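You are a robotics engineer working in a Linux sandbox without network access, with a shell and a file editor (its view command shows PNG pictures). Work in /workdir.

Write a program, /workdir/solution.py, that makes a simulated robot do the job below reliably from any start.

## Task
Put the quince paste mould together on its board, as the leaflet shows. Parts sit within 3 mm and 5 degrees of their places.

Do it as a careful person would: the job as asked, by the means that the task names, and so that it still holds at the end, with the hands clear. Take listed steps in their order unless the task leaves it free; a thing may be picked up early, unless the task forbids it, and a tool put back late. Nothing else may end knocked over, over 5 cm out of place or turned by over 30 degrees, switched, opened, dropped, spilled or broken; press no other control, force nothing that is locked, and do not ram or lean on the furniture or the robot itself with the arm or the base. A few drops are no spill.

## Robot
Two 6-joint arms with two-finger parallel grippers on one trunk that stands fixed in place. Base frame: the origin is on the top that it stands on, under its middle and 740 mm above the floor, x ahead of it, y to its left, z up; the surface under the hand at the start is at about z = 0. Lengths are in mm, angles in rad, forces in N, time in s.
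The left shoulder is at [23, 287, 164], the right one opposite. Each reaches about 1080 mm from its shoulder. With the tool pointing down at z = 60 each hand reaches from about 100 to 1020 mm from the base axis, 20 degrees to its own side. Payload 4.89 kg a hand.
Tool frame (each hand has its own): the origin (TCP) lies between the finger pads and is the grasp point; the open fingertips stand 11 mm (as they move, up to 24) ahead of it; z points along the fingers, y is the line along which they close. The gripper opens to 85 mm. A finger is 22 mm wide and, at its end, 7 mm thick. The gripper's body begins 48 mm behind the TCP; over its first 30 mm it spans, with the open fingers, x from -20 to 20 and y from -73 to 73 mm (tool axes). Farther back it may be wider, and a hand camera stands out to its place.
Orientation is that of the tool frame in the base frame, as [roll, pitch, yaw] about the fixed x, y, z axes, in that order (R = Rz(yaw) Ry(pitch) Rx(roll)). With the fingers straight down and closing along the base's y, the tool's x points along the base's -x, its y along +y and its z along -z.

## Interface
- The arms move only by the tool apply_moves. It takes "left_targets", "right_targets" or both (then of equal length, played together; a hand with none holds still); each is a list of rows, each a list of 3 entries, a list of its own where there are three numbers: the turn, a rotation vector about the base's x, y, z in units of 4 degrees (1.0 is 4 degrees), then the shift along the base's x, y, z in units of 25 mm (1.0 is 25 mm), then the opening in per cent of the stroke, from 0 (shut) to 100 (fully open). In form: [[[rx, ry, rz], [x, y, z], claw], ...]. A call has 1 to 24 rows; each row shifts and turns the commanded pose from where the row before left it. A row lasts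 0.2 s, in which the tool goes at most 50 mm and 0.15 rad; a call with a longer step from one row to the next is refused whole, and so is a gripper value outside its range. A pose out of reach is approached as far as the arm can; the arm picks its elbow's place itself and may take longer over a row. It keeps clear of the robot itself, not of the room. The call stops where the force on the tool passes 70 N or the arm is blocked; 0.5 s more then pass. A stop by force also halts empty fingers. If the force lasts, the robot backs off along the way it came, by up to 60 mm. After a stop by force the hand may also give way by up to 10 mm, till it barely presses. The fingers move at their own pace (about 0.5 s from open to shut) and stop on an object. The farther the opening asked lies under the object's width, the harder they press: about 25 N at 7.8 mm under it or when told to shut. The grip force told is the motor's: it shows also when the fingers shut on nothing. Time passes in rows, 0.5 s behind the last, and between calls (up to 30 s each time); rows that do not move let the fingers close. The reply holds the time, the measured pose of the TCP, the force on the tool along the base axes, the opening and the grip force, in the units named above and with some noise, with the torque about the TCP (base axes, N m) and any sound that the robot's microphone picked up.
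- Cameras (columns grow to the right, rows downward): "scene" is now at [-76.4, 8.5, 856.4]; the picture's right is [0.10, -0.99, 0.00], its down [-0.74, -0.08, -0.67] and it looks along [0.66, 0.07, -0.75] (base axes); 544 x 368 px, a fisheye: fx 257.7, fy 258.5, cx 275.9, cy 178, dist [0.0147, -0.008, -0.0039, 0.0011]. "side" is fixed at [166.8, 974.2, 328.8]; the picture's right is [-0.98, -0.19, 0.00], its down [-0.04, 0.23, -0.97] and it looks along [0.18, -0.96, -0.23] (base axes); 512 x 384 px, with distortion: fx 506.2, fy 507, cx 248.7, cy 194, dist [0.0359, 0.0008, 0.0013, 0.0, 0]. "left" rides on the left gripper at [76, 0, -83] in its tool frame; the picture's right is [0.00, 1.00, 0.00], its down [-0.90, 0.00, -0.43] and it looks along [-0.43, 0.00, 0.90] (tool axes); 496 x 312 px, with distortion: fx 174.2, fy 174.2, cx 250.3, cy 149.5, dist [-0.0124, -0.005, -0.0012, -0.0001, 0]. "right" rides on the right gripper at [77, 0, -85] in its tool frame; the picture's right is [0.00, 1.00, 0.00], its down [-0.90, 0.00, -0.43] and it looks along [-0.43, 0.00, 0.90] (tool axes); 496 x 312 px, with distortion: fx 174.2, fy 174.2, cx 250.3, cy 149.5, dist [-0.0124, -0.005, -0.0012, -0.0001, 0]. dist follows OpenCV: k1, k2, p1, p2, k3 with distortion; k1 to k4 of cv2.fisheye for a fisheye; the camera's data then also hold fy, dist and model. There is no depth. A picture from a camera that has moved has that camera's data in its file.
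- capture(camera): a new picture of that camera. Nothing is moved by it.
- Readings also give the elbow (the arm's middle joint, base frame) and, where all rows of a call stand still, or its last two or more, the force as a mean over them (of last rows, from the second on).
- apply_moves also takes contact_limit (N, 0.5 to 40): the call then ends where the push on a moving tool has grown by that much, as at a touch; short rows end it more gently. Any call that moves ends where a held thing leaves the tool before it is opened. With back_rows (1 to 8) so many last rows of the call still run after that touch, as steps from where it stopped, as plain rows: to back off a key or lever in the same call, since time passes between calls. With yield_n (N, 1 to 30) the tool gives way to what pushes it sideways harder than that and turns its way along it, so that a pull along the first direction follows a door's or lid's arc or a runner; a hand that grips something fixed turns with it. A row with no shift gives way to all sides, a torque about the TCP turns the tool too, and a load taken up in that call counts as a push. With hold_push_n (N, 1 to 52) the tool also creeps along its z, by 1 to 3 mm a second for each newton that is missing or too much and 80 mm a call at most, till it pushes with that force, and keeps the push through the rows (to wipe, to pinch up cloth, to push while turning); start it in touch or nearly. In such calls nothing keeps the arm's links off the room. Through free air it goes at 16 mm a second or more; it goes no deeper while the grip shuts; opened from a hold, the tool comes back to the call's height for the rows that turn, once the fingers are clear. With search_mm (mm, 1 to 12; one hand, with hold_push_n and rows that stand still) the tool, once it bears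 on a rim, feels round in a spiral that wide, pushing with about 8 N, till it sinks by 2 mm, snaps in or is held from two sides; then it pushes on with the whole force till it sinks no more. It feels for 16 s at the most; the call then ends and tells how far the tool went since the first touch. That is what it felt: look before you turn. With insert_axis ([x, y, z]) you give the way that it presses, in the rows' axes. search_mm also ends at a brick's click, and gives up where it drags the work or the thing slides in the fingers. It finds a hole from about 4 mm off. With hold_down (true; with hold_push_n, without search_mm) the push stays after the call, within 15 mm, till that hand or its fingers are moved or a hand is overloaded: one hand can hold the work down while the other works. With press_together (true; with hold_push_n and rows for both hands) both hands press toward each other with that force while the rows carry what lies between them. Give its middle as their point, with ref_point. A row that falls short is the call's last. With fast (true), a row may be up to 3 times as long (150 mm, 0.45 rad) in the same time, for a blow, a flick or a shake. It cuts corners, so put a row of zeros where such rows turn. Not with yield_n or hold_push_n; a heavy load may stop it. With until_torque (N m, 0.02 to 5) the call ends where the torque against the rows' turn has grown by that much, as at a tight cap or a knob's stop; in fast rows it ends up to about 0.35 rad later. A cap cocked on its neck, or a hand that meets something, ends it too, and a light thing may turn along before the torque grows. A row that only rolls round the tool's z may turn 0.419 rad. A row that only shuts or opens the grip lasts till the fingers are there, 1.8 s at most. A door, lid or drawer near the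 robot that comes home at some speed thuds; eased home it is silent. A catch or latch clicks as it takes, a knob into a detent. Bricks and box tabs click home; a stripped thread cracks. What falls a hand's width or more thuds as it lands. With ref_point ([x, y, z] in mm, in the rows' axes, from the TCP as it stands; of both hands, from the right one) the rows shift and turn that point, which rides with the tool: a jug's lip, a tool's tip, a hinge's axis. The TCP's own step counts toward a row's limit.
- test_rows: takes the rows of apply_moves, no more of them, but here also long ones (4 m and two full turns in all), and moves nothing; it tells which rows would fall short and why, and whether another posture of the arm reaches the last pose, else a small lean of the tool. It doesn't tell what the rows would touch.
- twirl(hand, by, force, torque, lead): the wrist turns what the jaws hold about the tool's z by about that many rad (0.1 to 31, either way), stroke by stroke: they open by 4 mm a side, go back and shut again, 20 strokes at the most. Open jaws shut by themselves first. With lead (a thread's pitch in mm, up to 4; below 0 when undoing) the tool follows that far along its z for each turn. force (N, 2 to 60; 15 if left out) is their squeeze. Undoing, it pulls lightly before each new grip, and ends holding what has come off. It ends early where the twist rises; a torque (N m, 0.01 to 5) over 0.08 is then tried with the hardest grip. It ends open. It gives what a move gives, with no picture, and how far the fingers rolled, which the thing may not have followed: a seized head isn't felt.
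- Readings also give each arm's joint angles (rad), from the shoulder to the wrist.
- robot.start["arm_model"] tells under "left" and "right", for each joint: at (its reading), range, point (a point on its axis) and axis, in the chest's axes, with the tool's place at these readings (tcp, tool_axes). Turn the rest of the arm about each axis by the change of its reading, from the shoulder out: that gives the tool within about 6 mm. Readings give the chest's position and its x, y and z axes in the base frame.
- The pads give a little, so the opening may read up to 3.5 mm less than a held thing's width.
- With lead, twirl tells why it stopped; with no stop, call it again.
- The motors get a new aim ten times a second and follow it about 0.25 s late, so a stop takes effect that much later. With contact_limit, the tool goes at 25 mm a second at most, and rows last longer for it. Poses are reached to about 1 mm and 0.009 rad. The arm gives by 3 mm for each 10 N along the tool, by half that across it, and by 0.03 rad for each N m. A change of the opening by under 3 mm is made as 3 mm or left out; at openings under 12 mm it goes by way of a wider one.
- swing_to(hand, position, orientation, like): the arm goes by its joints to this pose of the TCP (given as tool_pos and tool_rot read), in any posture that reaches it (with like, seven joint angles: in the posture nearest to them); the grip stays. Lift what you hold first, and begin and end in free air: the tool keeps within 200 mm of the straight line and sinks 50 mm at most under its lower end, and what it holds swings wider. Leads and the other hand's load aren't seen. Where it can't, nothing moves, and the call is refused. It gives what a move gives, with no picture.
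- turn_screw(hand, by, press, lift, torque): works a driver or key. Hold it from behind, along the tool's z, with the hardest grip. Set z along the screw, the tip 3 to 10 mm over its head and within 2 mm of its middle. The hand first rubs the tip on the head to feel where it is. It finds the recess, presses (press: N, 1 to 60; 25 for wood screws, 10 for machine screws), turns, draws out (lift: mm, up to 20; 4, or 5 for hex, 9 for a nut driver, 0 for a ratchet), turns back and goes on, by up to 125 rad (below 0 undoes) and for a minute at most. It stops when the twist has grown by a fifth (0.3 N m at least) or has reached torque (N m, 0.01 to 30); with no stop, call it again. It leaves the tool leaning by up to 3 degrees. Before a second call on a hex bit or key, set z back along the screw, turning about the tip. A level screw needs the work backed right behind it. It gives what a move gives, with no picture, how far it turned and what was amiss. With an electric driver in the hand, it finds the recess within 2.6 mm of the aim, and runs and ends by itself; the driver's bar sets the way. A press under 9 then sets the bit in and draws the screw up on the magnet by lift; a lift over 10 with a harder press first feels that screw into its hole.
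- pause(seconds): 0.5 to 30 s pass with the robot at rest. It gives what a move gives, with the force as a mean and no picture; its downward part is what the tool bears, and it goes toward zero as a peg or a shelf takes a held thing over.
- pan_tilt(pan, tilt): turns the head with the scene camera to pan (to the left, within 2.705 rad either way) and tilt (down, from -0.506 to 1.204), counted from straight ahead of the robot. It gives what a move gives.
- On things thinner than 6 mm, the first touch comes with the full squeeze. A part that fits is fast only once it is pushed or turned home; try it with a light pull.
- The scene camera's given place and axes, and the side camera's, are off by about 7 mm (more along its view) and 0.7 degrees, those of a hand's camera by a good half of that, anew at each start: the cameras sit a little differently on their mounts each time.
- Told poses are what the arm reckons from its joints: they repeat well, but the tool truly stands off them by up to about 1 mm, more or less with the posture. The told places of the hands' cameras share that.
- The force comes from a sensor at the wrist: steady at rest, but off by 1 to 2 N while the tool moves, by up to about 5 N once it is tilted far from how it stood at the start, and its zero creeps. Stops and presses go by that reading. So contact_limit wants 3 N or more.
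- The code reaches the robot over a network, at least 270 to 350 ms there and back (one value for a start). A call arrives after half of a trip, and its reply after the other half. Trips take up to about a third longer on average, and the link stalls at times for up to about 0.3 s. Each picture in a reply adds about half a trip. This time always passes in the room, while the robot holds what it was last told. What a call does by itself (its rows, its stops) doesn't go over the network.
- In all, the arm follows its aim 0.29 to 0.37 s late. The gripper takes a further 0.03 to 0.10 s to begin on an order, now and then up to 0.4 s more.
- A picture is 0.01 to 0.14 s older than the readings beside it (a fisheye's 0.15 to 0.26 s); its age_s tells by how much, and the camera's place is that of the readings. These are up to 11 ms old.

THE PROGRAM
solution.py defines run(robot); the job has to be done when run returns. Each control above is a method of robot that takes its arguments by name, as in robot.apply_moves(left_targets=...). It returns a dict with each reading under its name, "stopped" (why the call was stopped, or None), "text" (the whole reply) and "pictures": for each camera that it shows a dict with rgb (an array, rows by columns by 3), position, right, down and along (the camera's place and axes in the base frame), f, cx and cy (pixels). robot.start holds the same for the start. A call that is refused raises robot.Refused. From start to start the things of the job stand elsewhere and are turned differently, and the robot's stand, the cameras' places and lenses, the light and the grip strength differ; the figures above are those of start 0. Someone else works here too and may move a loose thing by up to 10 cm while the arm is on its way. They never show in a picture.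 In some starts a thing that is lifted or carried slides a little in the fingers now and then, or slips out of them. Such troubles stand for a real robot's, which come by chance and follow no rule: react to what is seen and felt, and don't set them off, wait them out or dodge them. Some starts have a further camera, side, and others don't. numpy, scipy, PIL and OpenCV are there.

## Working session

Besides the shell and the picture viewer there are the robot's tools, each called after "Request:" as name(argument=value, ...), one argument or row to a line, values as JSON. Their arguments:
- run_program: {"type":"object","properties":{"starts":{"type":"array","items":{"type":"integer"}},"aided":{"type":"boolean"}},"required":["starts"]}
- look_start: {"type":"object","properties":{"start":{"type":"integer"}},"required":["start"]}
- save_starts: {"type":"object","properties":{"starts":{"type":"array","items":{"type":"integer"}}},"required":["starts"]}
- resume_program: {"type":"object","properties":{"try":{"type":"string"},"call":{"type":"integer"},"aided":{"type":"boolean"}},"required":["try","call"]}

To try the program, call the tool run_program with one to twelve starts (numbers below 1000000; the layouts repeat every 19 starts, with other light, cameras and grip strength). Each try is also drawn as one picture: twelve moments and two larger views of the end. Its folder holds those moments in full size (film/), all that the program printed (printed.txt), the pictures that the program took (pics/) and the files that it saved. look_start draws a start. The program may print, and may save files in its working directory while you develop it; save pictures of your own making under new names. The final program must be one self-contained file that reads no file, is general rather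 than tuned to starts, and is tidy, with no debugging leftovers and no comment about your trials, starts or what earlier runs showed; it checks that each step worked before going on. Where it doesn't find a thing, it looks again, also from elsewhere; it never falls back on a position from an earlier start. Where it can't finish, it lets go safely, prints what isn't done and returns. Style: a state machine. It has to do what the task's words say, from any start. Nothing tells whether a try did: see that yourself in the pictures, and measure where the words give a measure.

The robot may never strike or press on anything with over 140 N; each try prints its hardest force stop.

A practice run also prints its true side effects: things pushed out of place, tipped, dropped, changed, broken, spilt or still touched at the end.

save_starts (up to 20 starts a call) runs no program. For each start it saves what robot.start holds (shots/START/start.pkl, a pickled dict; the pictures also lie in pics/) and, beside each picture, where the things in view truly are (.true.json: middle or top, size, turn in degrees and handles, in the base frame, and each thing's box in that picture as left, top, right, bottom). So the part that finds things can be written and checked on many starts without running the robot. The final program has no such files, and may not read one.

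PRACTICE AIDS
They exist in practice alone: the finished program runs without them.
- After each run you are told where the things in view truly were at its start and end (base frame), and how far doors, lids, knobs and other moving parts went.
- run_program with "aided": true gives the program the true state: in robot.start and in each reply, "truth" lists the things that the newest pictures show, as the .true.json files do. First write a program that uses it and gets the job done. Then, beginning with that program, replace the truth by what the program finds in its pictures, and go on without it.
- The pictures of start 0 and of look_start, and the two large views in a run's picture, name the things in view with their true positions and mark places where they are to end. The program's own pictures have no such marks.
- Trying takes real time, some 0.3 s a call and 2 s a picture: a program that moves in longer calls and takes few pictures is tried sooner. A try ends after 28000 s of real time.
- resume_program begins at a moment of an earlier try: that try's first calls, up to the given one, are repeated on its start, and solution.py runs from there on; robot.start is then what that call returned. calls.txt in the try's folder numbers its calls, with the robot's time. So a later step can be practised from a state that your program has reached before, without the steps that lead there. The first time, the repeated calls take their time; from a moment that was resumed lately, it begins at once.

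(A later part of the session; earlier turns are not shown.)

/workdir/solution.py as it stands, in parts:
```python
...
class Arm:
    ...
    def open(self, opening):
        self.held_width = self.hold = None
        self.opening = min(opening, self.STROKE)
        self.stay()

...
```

View /workdir/runs/035_start305/film.png

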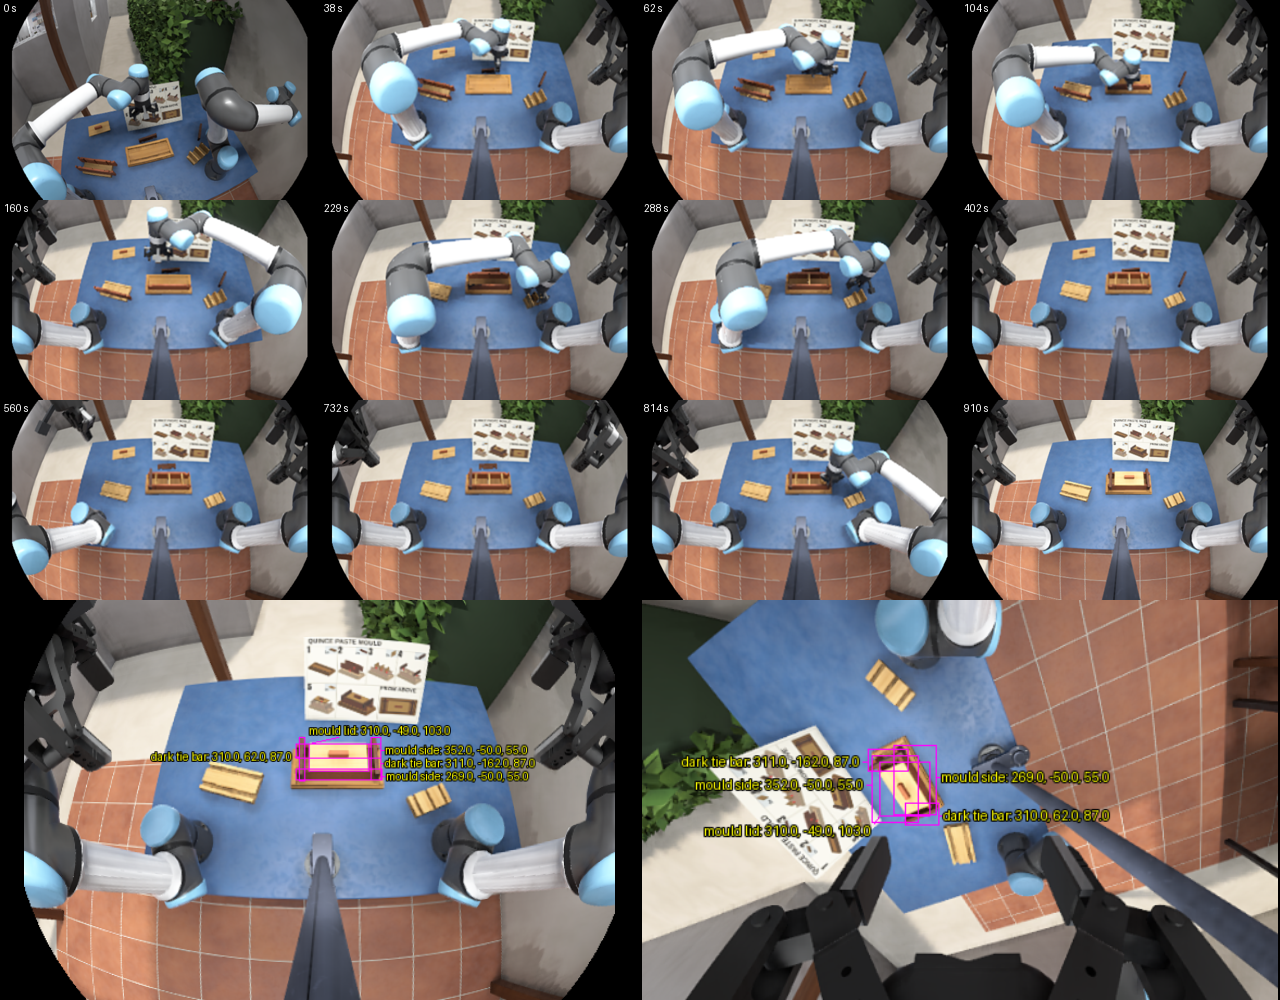

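View /workdir/runs/035_start306/film.png

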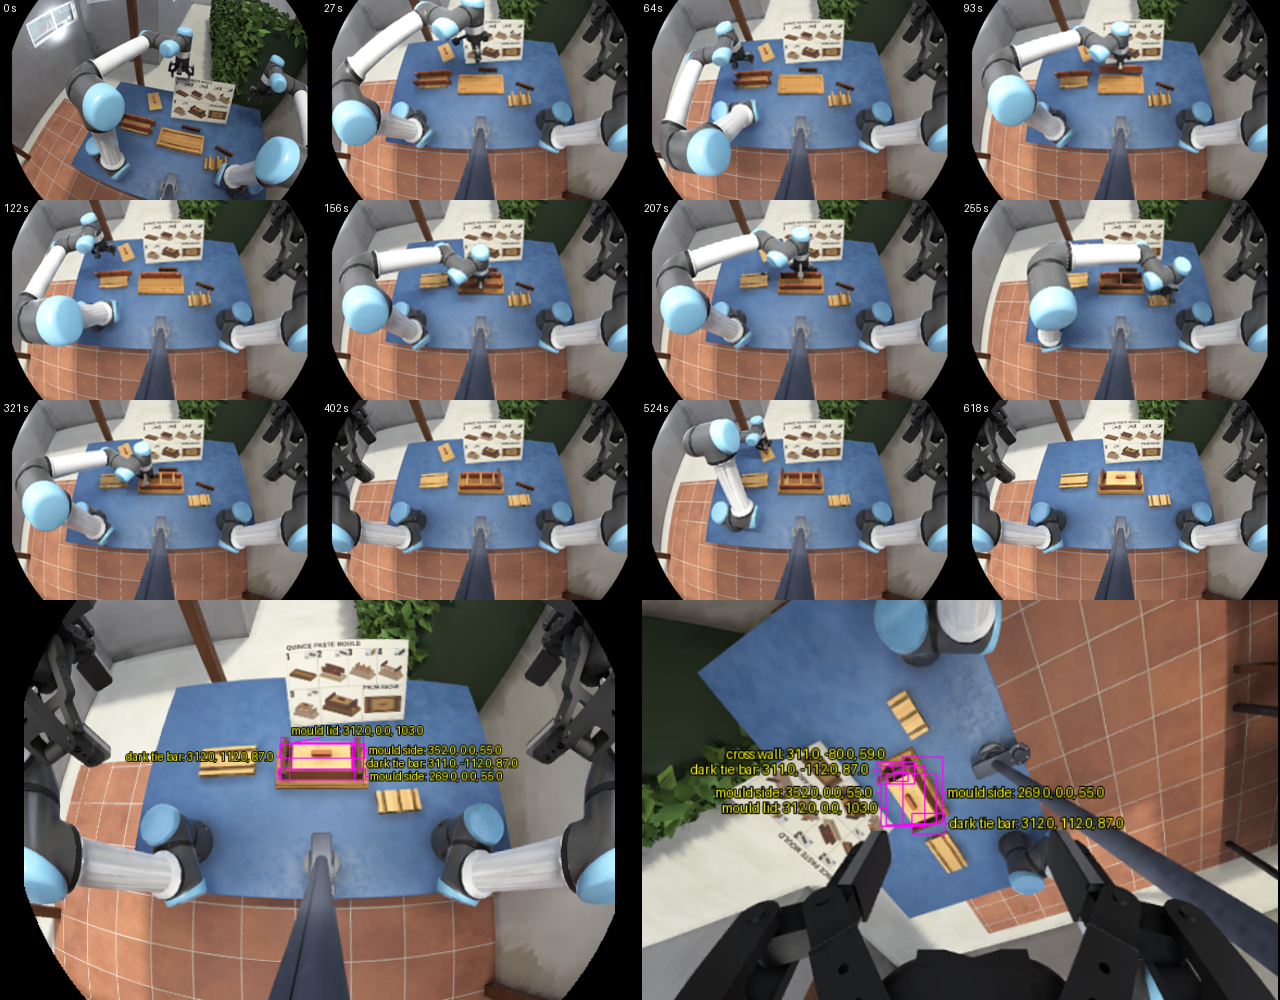

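```bash
cd /workdir/runs; ls 035_start305 035_start305/pics | head -30; head -5 035_start305/calls.txt | cut -c1-250; for s in 305 306; do echo == $s; grep -n -i 'left the tool' 035_start$s/calls.txt | cut -c1-300; done
```

```text
035_start305:
calls.txt
film
film.png
pics
printed.txt
solution.py

035_start305/pics:
000_left.json
000_left.png
000_right.json
000_right.png
000_scene.json
000_scene.png
000_side.json
000_side.png
014_scene.json
014_scene.png
023_left.json
023_left.png
028_left.json
028_left.png
031_left.json
031_left.png
035_left.json
035_left.png
039_left.json
039_left.png
044_left.json
1 1.4 s apply_moves
2 1.8 s test_rows
3 7.5 s apply_moves
4 9.0 s apply_moves
5 10.8 s apply_moves
== 305
== 306
```

Request:
run_program(
  starts=[312,313,314,315,316,317,318,4021,51877,230405,677310,901234],
  aided=false,
)

```text
start 312: the program ran to its end; ended at 520 s after 373 calls; force stops 0; side effects: none; picture: runs/036_start312/film.png
truly, at the start (base frame, mm): mould side middle [405.0, 283.0, 47.0], turned -85.0 degrees; mould side middle [341.0, 278.0, 47.0], turned 95.0 degrees; cross wall middle [203.0, -202.0, 43.0], turned 2.0 degrees; cross wall middle [205.0, -252.0, 43.0], turned 2.0 degrees; cross wall middle [207.0, -301.0, 43.0], turned 2.0 degrees; dark tie bar middle [304.0, -333.0, 21.0], turned -89.0 degrees; dark tie bar middle [394.0, -327.0, 21.0], turned -43.0 degrees; mould lid middle [571.0, 376.0, 19.0], turned 21.0 degrees; leaflet middle [592.0, -32.0, 133.0], turned -89.0 degrees; mould board middle [360.0, -50.0, 17.0], turned -90.0 degrees; long rack middle [373.0, 280.0, 13.0], turned -85.0 degrees
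truly, at the end (base frame, mm): mould side middle [401.0, -50.0, 55.0], turned -90.0 degrees; mould side middle [318.0, -51.0, 55.0], turned 90.0 degrees; cross wall middle [360.0, -51.0, 59.0], turned 0.0 degrees; cross wall middle [360.0, 29.0, 59.0], turned 0.0 degrees; cross wall middle [360.0, -131.0, 59.0], turned 0.0 degrees; dark tie bar middle [361.0, -163.0, 87.0], turned 0.0 degrees; dark tie bar middle [360.0, 62.0, 87.0], turned 0.0 degrees; mould lid middle [360.0, -50.0, 103.0], turned -90.0 degrees
The mould is together.

start 313: the program ran to its end; ended at 559 s after 374 calls; force stops 0; side effects: none; picture: runs/036_start313/film.png
truly, at the start (base frame, mm): mould side middle [410.0, 336.0, 47.0], turned -69.0 degrees; mould side middle [350.0, 313.0, 47.0], turned 111.0 degrees; cross wall middle [350.0, -243.0, 43.0], turned 1.0 degrees; cross wall middle [351.0, -293.0, 43.0], turned 1.0 degrees; cross wall middle [352.0, -343.0, 43.0], turned 1.0 degrees; dark tie bar middle [528.0, -197.0, 21.0], turned -125.0 degrees; dark tie bar middle [525.0, -378.0, 21.0], turned 133.0 degrees; mould lid middle [609.0, 349.0, 19.0], turned 37.0 degrees; leaflet middle [684.0, -50.0, 133.0], turned -90.0 degrees; mould board middle [360.0, 0.0, 17.0], turned -90.0 degrees; long rack middle [380.0, 325.0, 13.0], turned -69.0 degrees; short rack middle [351.0, -293.0, 13.0], turned 1.0 degrees
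truly, at the end (base frame, mm): mould side middle [401.0, 1.0, 55.0], turned -90.0 degrees; mould side middle [319.0, 1.0, 55.0], turned 90.0 degrees; cross wall middle [361.0, 1.0, 59.0], turned 0.0 degrees; cross wall middle [361.0, 81.0, 59.0], turned 0.0 degrees; cross wall middle [361.0, -79.0, 59.0], turned 0.0 degrees; dark tie bar middle [360.0, 113.0, 87.0], turned -180.0 degrees; dark tie bar middle [360.0, -111.0, 87.0], turned 180.0 degrees; mould lid middle [360.0, 2.0, 103.0], turned -90.0 degrees
The mould is together.

start 314: the program ran to its end; ended at 590 s after 374 calls; force stops 0; side effects: none; picture: runs/036_start314/film.png
truly, at the start (base frame, mm): mould side middle [340.0, 391.0, 47.0], turned -103.0 degrees; mould side middle [277.0, 405.0, 47.0], turned 77.0 degrees; cross wall middle [208.0, -233.0, 43.0], turned -14.0 degrees; cross wall middle [196.0, -281.0, 43.0], turned -14.0 degrees; cross wall middle [184.0, -330.0, 43.0], turned -14.0 degrees; dark tie bar middle [371.0, 22.0, 21.0], turned 92.0 degrees; dark tie bar middle [402.0, -253.0, 21.0], turned -88.0 degrees; mould lid middle [455.0, 466.0, 19.0], turned 92.0 degrees; long rack middle [309.0, 398.0, 13.0], turned -103.0 degrees
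truly, at the end (base frame, mm): mould side middle [302.0, 50.0, 55.0], turned -90.0 degrees; mould side middle [219.0, 50.0, 55.0], turned 90.0 degrees; cross wall middle [260.0, 50.0, 59.0], turned 0.0 degrees; cross wall middle [261.0, -30.0, 59.0], turned 0.0 degrees; cross wall middle [260.0, 130.0, 59.0], turned 180.0 degrees; dark tie bar middle [261.0, -62.0, 87.0], turned -180.0 degrees; dark tie bar middle [261.0, 162.0, 87.0], turned -180.0 degrees; mould lid middle [261.0, 50.0, 103.0], turned -90.0 degrees
The mould is together.

start 315: the program ran to its end; ended at 679 s after 438 calls; force stops 0; side effects: none; picture: runs/036_start315/film.png
truly, at the start (base frame, mm): mould side middle [301.0, 366.0, 47.0], turned -101.0 degrees; mould side middle [238.0, 379.0, 47.0], turned 79.0 degrees; cross wall middle [236.0, -220.0, 43.0], turned 26.0 degrees; cross wall middle [258.0, -265.0, 43.0], turned 26.0 degrees; cross wall middle [280.0, -310.0, 43.0], turned 26.0 degrees; dark tie bar middle [84.0, -117.0, 21.0], turned -58.0 degrees; dark tie bar middle [412.0, -317.0, 21.0], turned -82.0 degrees; mould lid middle [469.0, 331.0, 19.0], turned 139.0 degrees; leaflet middle [542.0, -4.0, 133.0], turned -96.0 degrees; mould board middle [260.0, 50.0, 17.0], turned -90.0 degrees
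truly, at the end (base frame, mm): mould side middle [219.0, 50.0, 55.0], turned 90.0 degrees; mould side middle [302.0, 50.0, 55.0], turned -90.0 degrees; cross wall middle [261.0, 50.0, 59.0], turned 0.0 degrees; cross wall middle [261.0, 130.0, 59.0], turned 0.0 degrees; cross wall middle [261.0, -30.0, 59.0], turned 0.0 degrees; dark tie bar middle [260.0, 163.0, 87.0], turned 0.0 degrees; dark tie bar middle [261.0, -61.0, 87.0], turned 0.0 degrees; mould lid middle [261.0, 50.0, 103.0], turned 90.0 degrees
The mould is together.

start 316: the program ran to its end; ended at 667 s after 425 calls; force stops 0; side effects: none; picture: runs/036_start316/film.png
truly, at the start (base frame, mm): mould side middle [339.0, 265.0, 47.0], turned -86.0 degrees; mould side middle [276.0, 261.0, 47.0], turned 94.0 degrees; cross wall middle [231.0, -259.0, 43.0], turned 31.0 degrees; cross wall middle [258.0, -302.0, 43.0], turned 31.0 degrees; cross wall middle [284.0, -345.0, 43.0], turned 31.0 degrees; dark tie bar middle [221.0, -130.0, 21.0], turned 118.0 degrees; dark tie bar middle [418.0, -407.0, 21.0], turned -38.0 degrees; mould lid middle [636.0, 284.0, 19.0], turned 130.0 degrees; leaflet middle [559.0, -98.0, 133.0], turned -93.0 degrees; mould board middle [360.0, -50.0, 17.0], turned -90.0 degrees; short rack middle [258.0, -302.0, 13.0], turned 31.0 degrees
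truly, at the end (base frame, mm): mould side middle [402.0, -51.0, 55.0], turned -90.0 degrees; mould side middle [319.0, -52.0, 55.0], turned 90.0 degrees; cross wall middle [361.0, -51.0, 59.0], turned 0.0 degrees; cross wall middle [360.0, 29.0, 59.0], turned 0.0 degrees; cross wall middle [362.0, -131.0, 59.0], turned 0.0 degrees; dark tie bar middle [360.0, 61.0, 87.0], turned 0.0 degrees; dark tie bar middle [362.0, -164.0, 87.0], turned 0.0 degrees; mould lid middle [362.0, -51.0, 103.0], turned 91.0 degrees
The mould is together.

start 317: the program ran to its end; ended at 671 s after 512 calls; force stops 0; side effects: none; picture: runs/036_start317/film.png
truly, at the start (base frame, mm): mould side middle [280.0, 213.0, 47.0], turned -94.0 degrees; mould side middle [217.0, 218.0, 47.0], turned 86.0 degrees; cross wall middle [285.0, -296.0, 43.0], turned -4.0 degrees; cross wall middle [282.0, -346.0, 43.0], turned -4.0 degrees; cross wall middle [278.0, -396.0, 43.0], turned -4.0 degrees; dark tie bar middle [169.0, -299.0, 21.0], turned 133.0 degrees; dark tie bar middle [308.0, -507.0, 21.0], turned 53.0 degrees; mould lid middle [421.0, 215.0, 19.0], turned -167.0 degrees; leaflet middle [582.0, -208.0, 133.0], turned -86.0 degrees; mould board middle [310.0, -100.0, 17.0], turned -90.0 degrees; long rack middle [249.0, 216.0, 13.0], turned -94.0 degrees; short rack middle [282.0, -346.0, 13.0], turned -4.0 degrees
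truly, at the end (base frame, mm): mould side middle [352.0, -100.0, 55.0], turned -90.0 degrees; mould side middle [269.0, -100.0, 55.0], turned 90.0 degrees; cross wall middle [310.0, -100.0, 59.0], turned 0.0 degrees; cross wall middle [311.0, -180.0, 59.0], turned 0.0 degrees; cross wall middle [310.0, -20.0, 59.0], turned 0.0 degrees; dark tie bar middle [311.0, 13.0, 87.0], turned 0.0 degrees; dark tie bar middle [310.0, -211.0, 87.0], turned -180.0 degrees; mould lid middle [311.0, -100.0, 103.0], turned 90.0 degrees
The mould is together.

start 318: the program ran to its end; ended at 586 s after 370 calls; force stops 0; side effects: none; picture: runs/036_start318/film.png
truly, at the start (base frame, mm): mould side middle [382.0, 316.0, 47.0], turned -83.0 degrees; mould side middle [319.0, 308.0, 47.0], turned 97.0 degrees; cross wall middle [235.0, -203.0, 43.0], turned 34.0 degrees; cross wall middle [262.0, -245.0, 43.0], turned 34.0 degrees; cross wall middle [290.0, -286.0, 43.0], turned 34.0 degrees; dark tie bar middle [433.0, -96.0, 21.0], turned 62.0 degrees; dark tie bar middle [445.0, -294.0, 21.0], turned 132.0 degrees; mould lid middle [535.0, 305.0, 19.0], turned -108.0 degrees; leaflet middle [634.0, -50.0, 133.0], turned -90.0 degrees; mould board middle [310.0, 0.0, 17.0], turned -90.0 degrees; long rack middle [350.0, 312.0, 13.0], turned -83.0 degrees
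truly, at the end (base frame, mm): mould side middle [268.0, 0.0, 55.0], turned 90.0 degrees; mould side middle [352.0, 0.0, 55.0], turned -90.0 degrees; cross wall middle [309.0, 0.0, 59.0], turned 180.0 degrees; cross wall middle [310.0, -80.0, 59.0], turned 0.0 degrees; cross wall middle [310.0, 80.0, 59.0], turned 0.0 degrees; dark tie bar middle [310.0, -112.0, 87.0], turned 0.0 degrees; dark tie bar middle [310.0, 112.0, 87.0], turned 180.0 degrees; mould lid middle [309.0, 0.0, 103.0], turned 90.0 degrees
The mould is together.

start 4021: the program ran to its end; ended at 598 s after 389 calls; force stops 0; side effects: none; picture: runs/036_start4021/film.png
truly, at the start (base frame, mm): mould side middle [339.0, 265.0, 47.0], turned -86.0 degrees; mould side middle [276.0, 261.0, 47.0], turned 94.0 degrees; cross wall middle [231.0, -259.0, 43.0], turned 31.0 degrees; cross wall middle [258.0, -302.0, 43.0], turned 31.0 degrees; cross wall middle [284.0, -345.0, 43.0], turned 31.0 degrees; dark tie bar middle [221.0, -130.0, 21.0], turned 118.0 degrees; dark tie bar middle [418.0, -407.0, 21.0], turned -38.0 degrees; mould lid middle [636.0, 284.0, 19.0], turned 130.0 degrees; leaflet middle [559.0, -98.0, 133.0], turned -93.0 degrees; mould board middle [360.0, -50.0, 17.0], turned -90.0 degrees; short rack middle [258.0, -302.0, 13.0], turned 31.0 degrees
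truly, at the end (base frame, mm): mould side middle [319.0, -49.0, 55.0], turned 90.0 degrees; mould side middle [402.0, -49.0, 55.0], turned -90.0 degrees; cross wall middle [361.0, -50.0, 59.0], turned 0.0 degrees; cross wall middle [361.0, 31.0, 59.0], turned 0.0 degrees; cross wall middle [361.0, -130.0, 59.0], turned 0.0 degrees; dark tie bar middle [360.0, 63.0, 87.0], turned 0.0 degrees; dark tie bar middle [361.0, -161.0, 87.0], turned 0.0 degrees; mould lid middle [361.0, -50.0, 103.0], turned 90.0 degrees
The mould is together.

start 51877: the program ran to its end; ended at 588 s after 378 calls; force stops 0; side effects: none; picture: runs/036_start51877/film.png
truly, at the start (base frame, mm): mould side middle [297.0, 312.0, 47.0], turned -84.0 degrees; mould side middle [234.0, 305.0, 47.0], turned 96.0 degrees; cross wall middle [164.0, -258.0, 43.0], turned 36.0 degrees; cross wall middle [194.0, -299.0, 43.0], turned 36.0 degrees; cross wall middle [223.0, -339.0, 43.0], turned 36.0 degrees; dark tie bar middle [149.0, 23.0, 21.0], turned 134.0 degrees; dark tie bar middle [438.0, -280.0, 21.0], turned -108.0 degrees; mould lid middle [619.0, 221.0, 19.0], turned -149.0 degrees; leaflet middle [616.0, -103.0, 133.0], turned -85.0 degrees; short rack middle [194.0, -299.0, 13.0], turned 36.0 degrees; mould board middle [310.0, 0.0, 17.0], turned -90.0 degrees
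truly, at the end (base frame, mm): mould side middle [269.0, 0.0, 55.0], turned 90.0 degrees; mould side middle [352.0, 0.0, 55.0], turned -90.0 degrees; cross wall middle [311.0, 0.0, 59.0], turned -180.0 degrees; cross wall middle [311.0, 80.0, 59.0], turned -180.0 degrees; cross wall middle [311.0, -80.0, 59.0], turned 180.0 degrees; dark tie bar middle [310.0, 112.0, 87.0], turned -180.0 degrees; dark tie bar middle [311.0, -112.0, 87.0], turned -180.0 degrees; mould lid middle [311.0, -1.0, 103.0], turned 90.0 degrees
The mould is together.

start 230405: the program ran to its end; ended at 579 s after 385 calls; force stops 0; side effects: none; picture: runs/036_start230405/film.png
truly, at the start (base frame, mm): mould side middle [300.0, 367.0, 47.0], turned -101.0 degrees; mould side middle [238.0, 379.0, 47.0], turned 79.0 degrees; cross wall middle [236.0, -220.0, 43.0], turned 26.0 degrees; cross wall middle [258.0, -265.0, 43.0], turned 26.0 degrees; cross wall middle [280.0, -310.0, 43.0], turned 26.0 degrees; dark tie bar middle [84.0, -117.0, 21.0], turned -58.0 degrees; dark tie bar middle [412.0, -317.0, 21.0], turned -82.0 degrees; mould lid middle [469.0, 331.0, 19.0], turned 139.0 degrees; leaflet middle [542.0, -3.0, 133.0], turned -95.0 degrees; short rack middle [258.0, -265.0, 13.0], turned 26.0 degrees; mould board middle [260.0, 50.0, 17.0], turned -90.0 degrees
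truly, at the end (base frame, mm): mould side middle [302.0, 50.0, 55.0], turned -90.0 degrees; mould side middle [219.0, 50.0, 55.0], turned 90.0 degrees; cross wall middle [261.0, 50.0, 59.0], turned 0.0 degrees; cross wall middle [260.0, -30.0, 59.0], turned 0.0 degrees; cross wall middle [260.0, 130.0, 59.0], turned 0.0 degrees; dark tie bar middle [260.0, -62.0, 87.0], turned -180.0 degrees; dark tie bar middle [260.0, 162.0, 87.0], turned 1.0 degrees; mould lid middle [260.0, 50.0, 103.0], turned 90.0 degrees
The mould is together.

start 677310: the program ran to its end; ended at 588 s after 394 calls; force stops 0; side effects: none; picture: runs/036_start677310/film.png
truly, at the start (base frame, mm): mould side middle [379.0, 384.0, 47.0], turned -109.0 degrees; mould side middle [319.0, 405.0, 47.0], turned 71.0 degrees; cross wall middle [217.0, -150.0, 43.0], turned -2.0 degrees; cross wall middle [215.0, -200.0, 43.0], turned -2.0 degrees; cross wall middle [213.0, -249.0, 43.0], turned -2.0 degrees; dark tie bar middle [389.0, -132.0, 21.0], turned 178.0 degrees; dark tie bar middle [342.0, -311.0, 21.0], turned -66.0 degrees; mould lid middle [548.0, 402.0, 19.0], turned 3.0 degrees; leaflet middle [658.0, -24.0, 133.0], turned -84.0 degrees; mould board middle [360.0, 50.0, 17.0], turned -90.0 degrees; long rack middle [349.0, 395.0, 13.0], turned -109.0 degrees; short rack middle [215.0, -200.0, 13.0], turned -2.0 degrees
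truly, at the end (base frame, mm): mould side middle [318.0, 50.0, 55.0], turned 90.0 degrees; mould side middle [401.0, 50.0, 55.0], turned -90.0 degrees; cross wall middle [360.0, 50.0, 59.0], turned 0.0 degrees; cross wall middle [361.0, 131.0, 59.0], turned 0.0 degrees; cross wall middle [359.0, -30.0, 59.0], turned 0.0 degrees; dark tie bar middle [360.0, -62.0, 87.0], turned 180.0 degrees; dark tie bar middle [360.0, 162.0, 87.0], turned 0.0 degrees; mould lid middle [360.0, 50.0, 103.0], turned -90.0 degrees
The mould is together.

start 901234: the program ran to its end; ended at 585 s after 374 calls; force stops 0; side effects: none; picture: runs/036_start901234/film.png
truly, at the start (base frame, mm): mould side middle [297.0, 312.0, 47.0], turned -84.0 degrees; mould side middle [234.0, 305.0, 47.0], turned 96.0 degrees; cross wall middle [164.0, -258.0, 43.0], turned 36.0 degrees; cross wall middle [194.0, -298.0, 43.0], turned 36.0 degrees; cross wall middle [223.0, -339.0, 43.0], turned 36.0 degrees; dark tie bar middle [148.0, 23.0, 21.0], turned 134.0 degrees; dark tie bar middle [438.0, -280.0, 21.0], turned -107.0 degrees; mould lid middle [619.0, 221.0, 19.0], turned -149.0 degrees; leaflet middle [616.0, -102.0, 133.0], turned -85.0 degrees; mould board middle [310.0, 0.0, 17.0], turned -90.0 degrees
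truly, at the end (base frame, mm): mould side middle [268.0, 0.0, 55.0], turned 90.0 degrees; mould side middle [351.0, 0.0, 55.0], turned -90.0 degrees; cross wall middle [309.0, 0.0, 59.0], turned -180.0 degrees; cross wall middle [309.0, 80.0, 59.0], turned -180.0 degrees; cross wall middle [309.0, -80.0, 59.0], turned -180.0 degrees; dark tie bar middle [310.0, 112.0, 87.0], turned 180.0 degrees; dark tie bar middle [309.0, -112.0, 87.0], turned -180.0 degrees; mould lid middle [310.0, 0.0, 103.0], turned 90.0 degrees
The mould is together.
```

```bash
cd /workdir; md5sum solution.py runs/035_start300/solution.py runs/036_start901234/solution.py; cat runs/03[56]_*/printed.txt | sort | uniq -c
python3 - <<'EOF'
import glob,re
from PIL import Image,ImageDraw
rows=[]
for s,first in ((305,-30),(306,-14),(309,-14)):
    fs=sorted(f for f in glob.glob(f'/workdir/runs/035_start{s}/pics/*.png') if not f.split('/')[-1].startswith('000'))
    print(s,len(fs),[f.split('/')[-1][:-4] for f in fs[first:]])
    pick=fs[first:]
    if s==305: pick=pick[:21]
    rows+=[(s,f) for f in pick]
W,H,C=248,156,7
im=Image.new('RGB',(W*C,H*((len(rows)+C-1)//C)))
for k,(s,f) in enumerate(rows):
    t=Image.open(f).convert('RGB').resize((W,H)); ImageDraw.Draw(t).text((2,2),f'{s} '+f.split('/')[-1][:-4],fill=(255,255,0)); im.paste(t,(k%C*W,k//C*H))
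im.save('/workdir/v/final_hitches.png')
EOF
```

```text
6e79ed373d9829bd5dbaaa555ab9fe07  solution.py
6e79ed373d9829bd5dbaaa555ab9fe07  runs/035_start300/solution.py
6e79ed373d9829bd5dbaaa555ab9fe07  runs/036_start901234/solution.py
      1 INSERT: the left hand has lost its part
      1 INSERT: the right hand has lost its part
      1 PICK: the bar is not where it was
      1 PICK: the lid is not where it was
     24 The mould is together.
305 88 ['405_right', '408_right', '413_right', '419_right', '422_right', '428_right', '435_right', '438_right', '441_right', '444_right', '448_right', '470_right', '473_right', '476_right', '479_right', '483_right', '494_left', '497_left', '503_left', '511_left', '519_left', '530_right', '544_right', '547_right', '558_left', '561_left', '568_left', '576_left', '585_left', '588_left']
306 68 ['370_right', '382_left', '385_left', '392_left', '406_left', '409_left', '413_left', '417_left', '420_left', '427_left', '434_left', '443_left', '452_left', '455_left']
309 70 ['402_left', '405_left', '412_left', '418_left', '421_left', '424_left', '427_left', '431_left', '438_left', '441_left', '448_left', '457_left', '466_left', '469_left']
```

View /workdir/runs/036_start316/film.png

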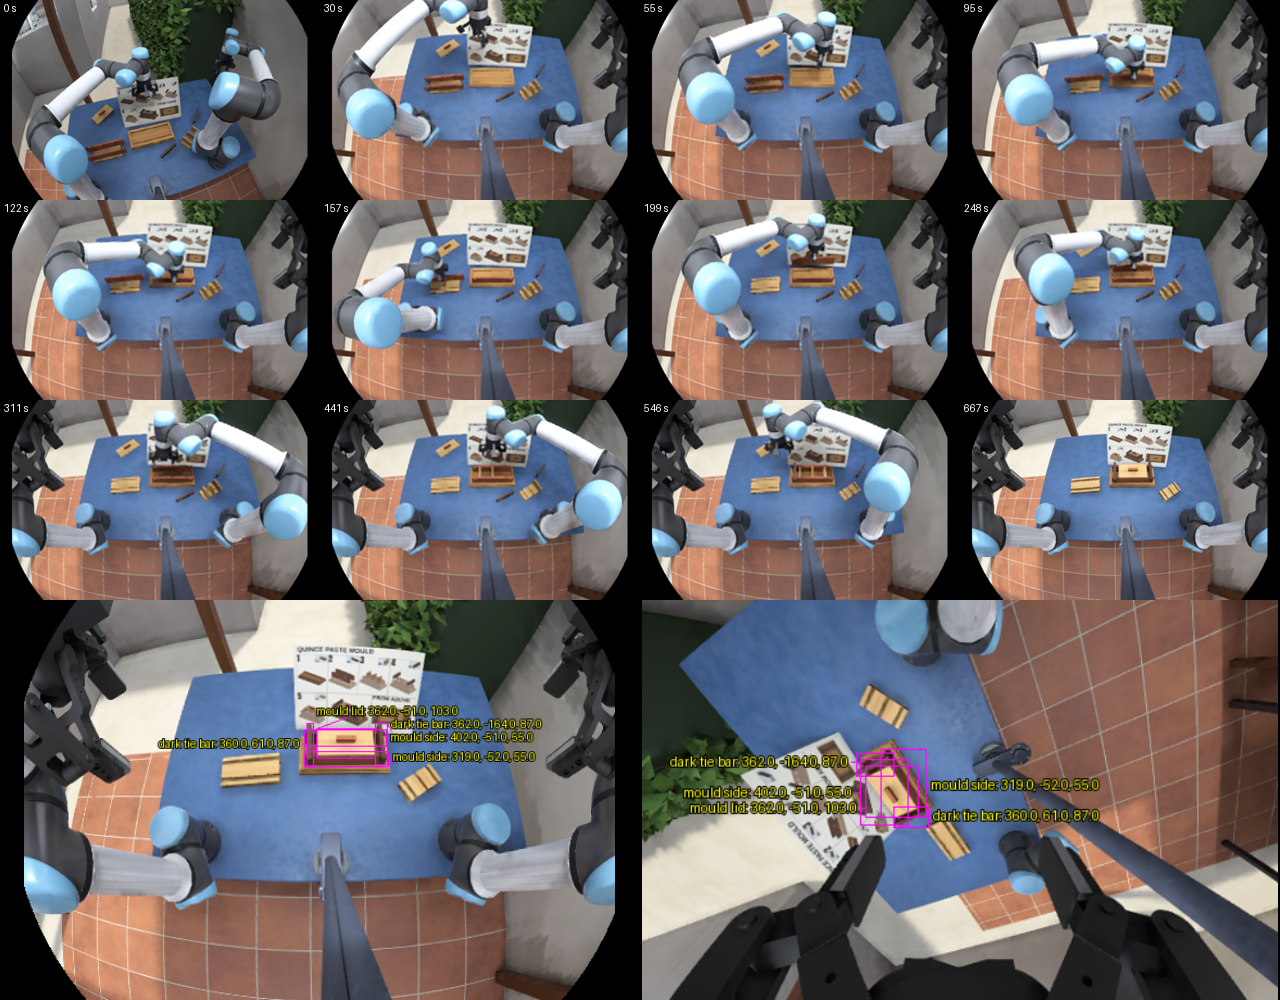

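View /workdir/v/final_hitches.png

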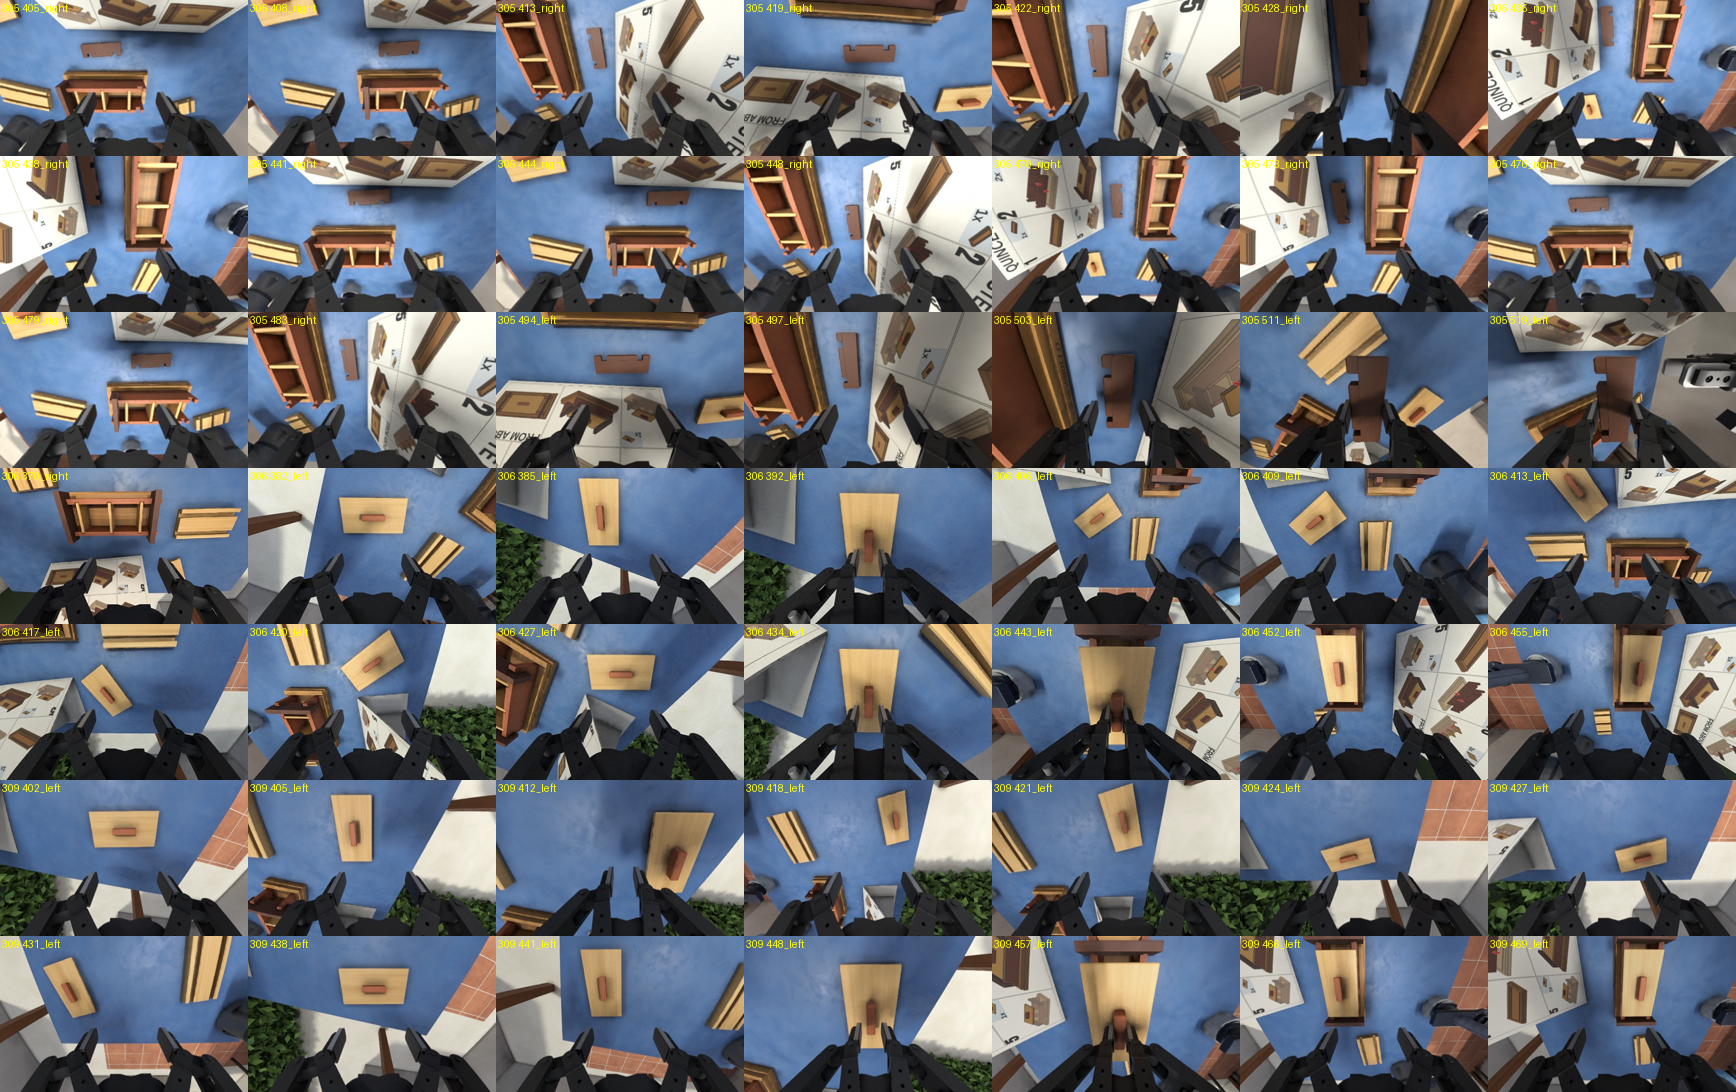

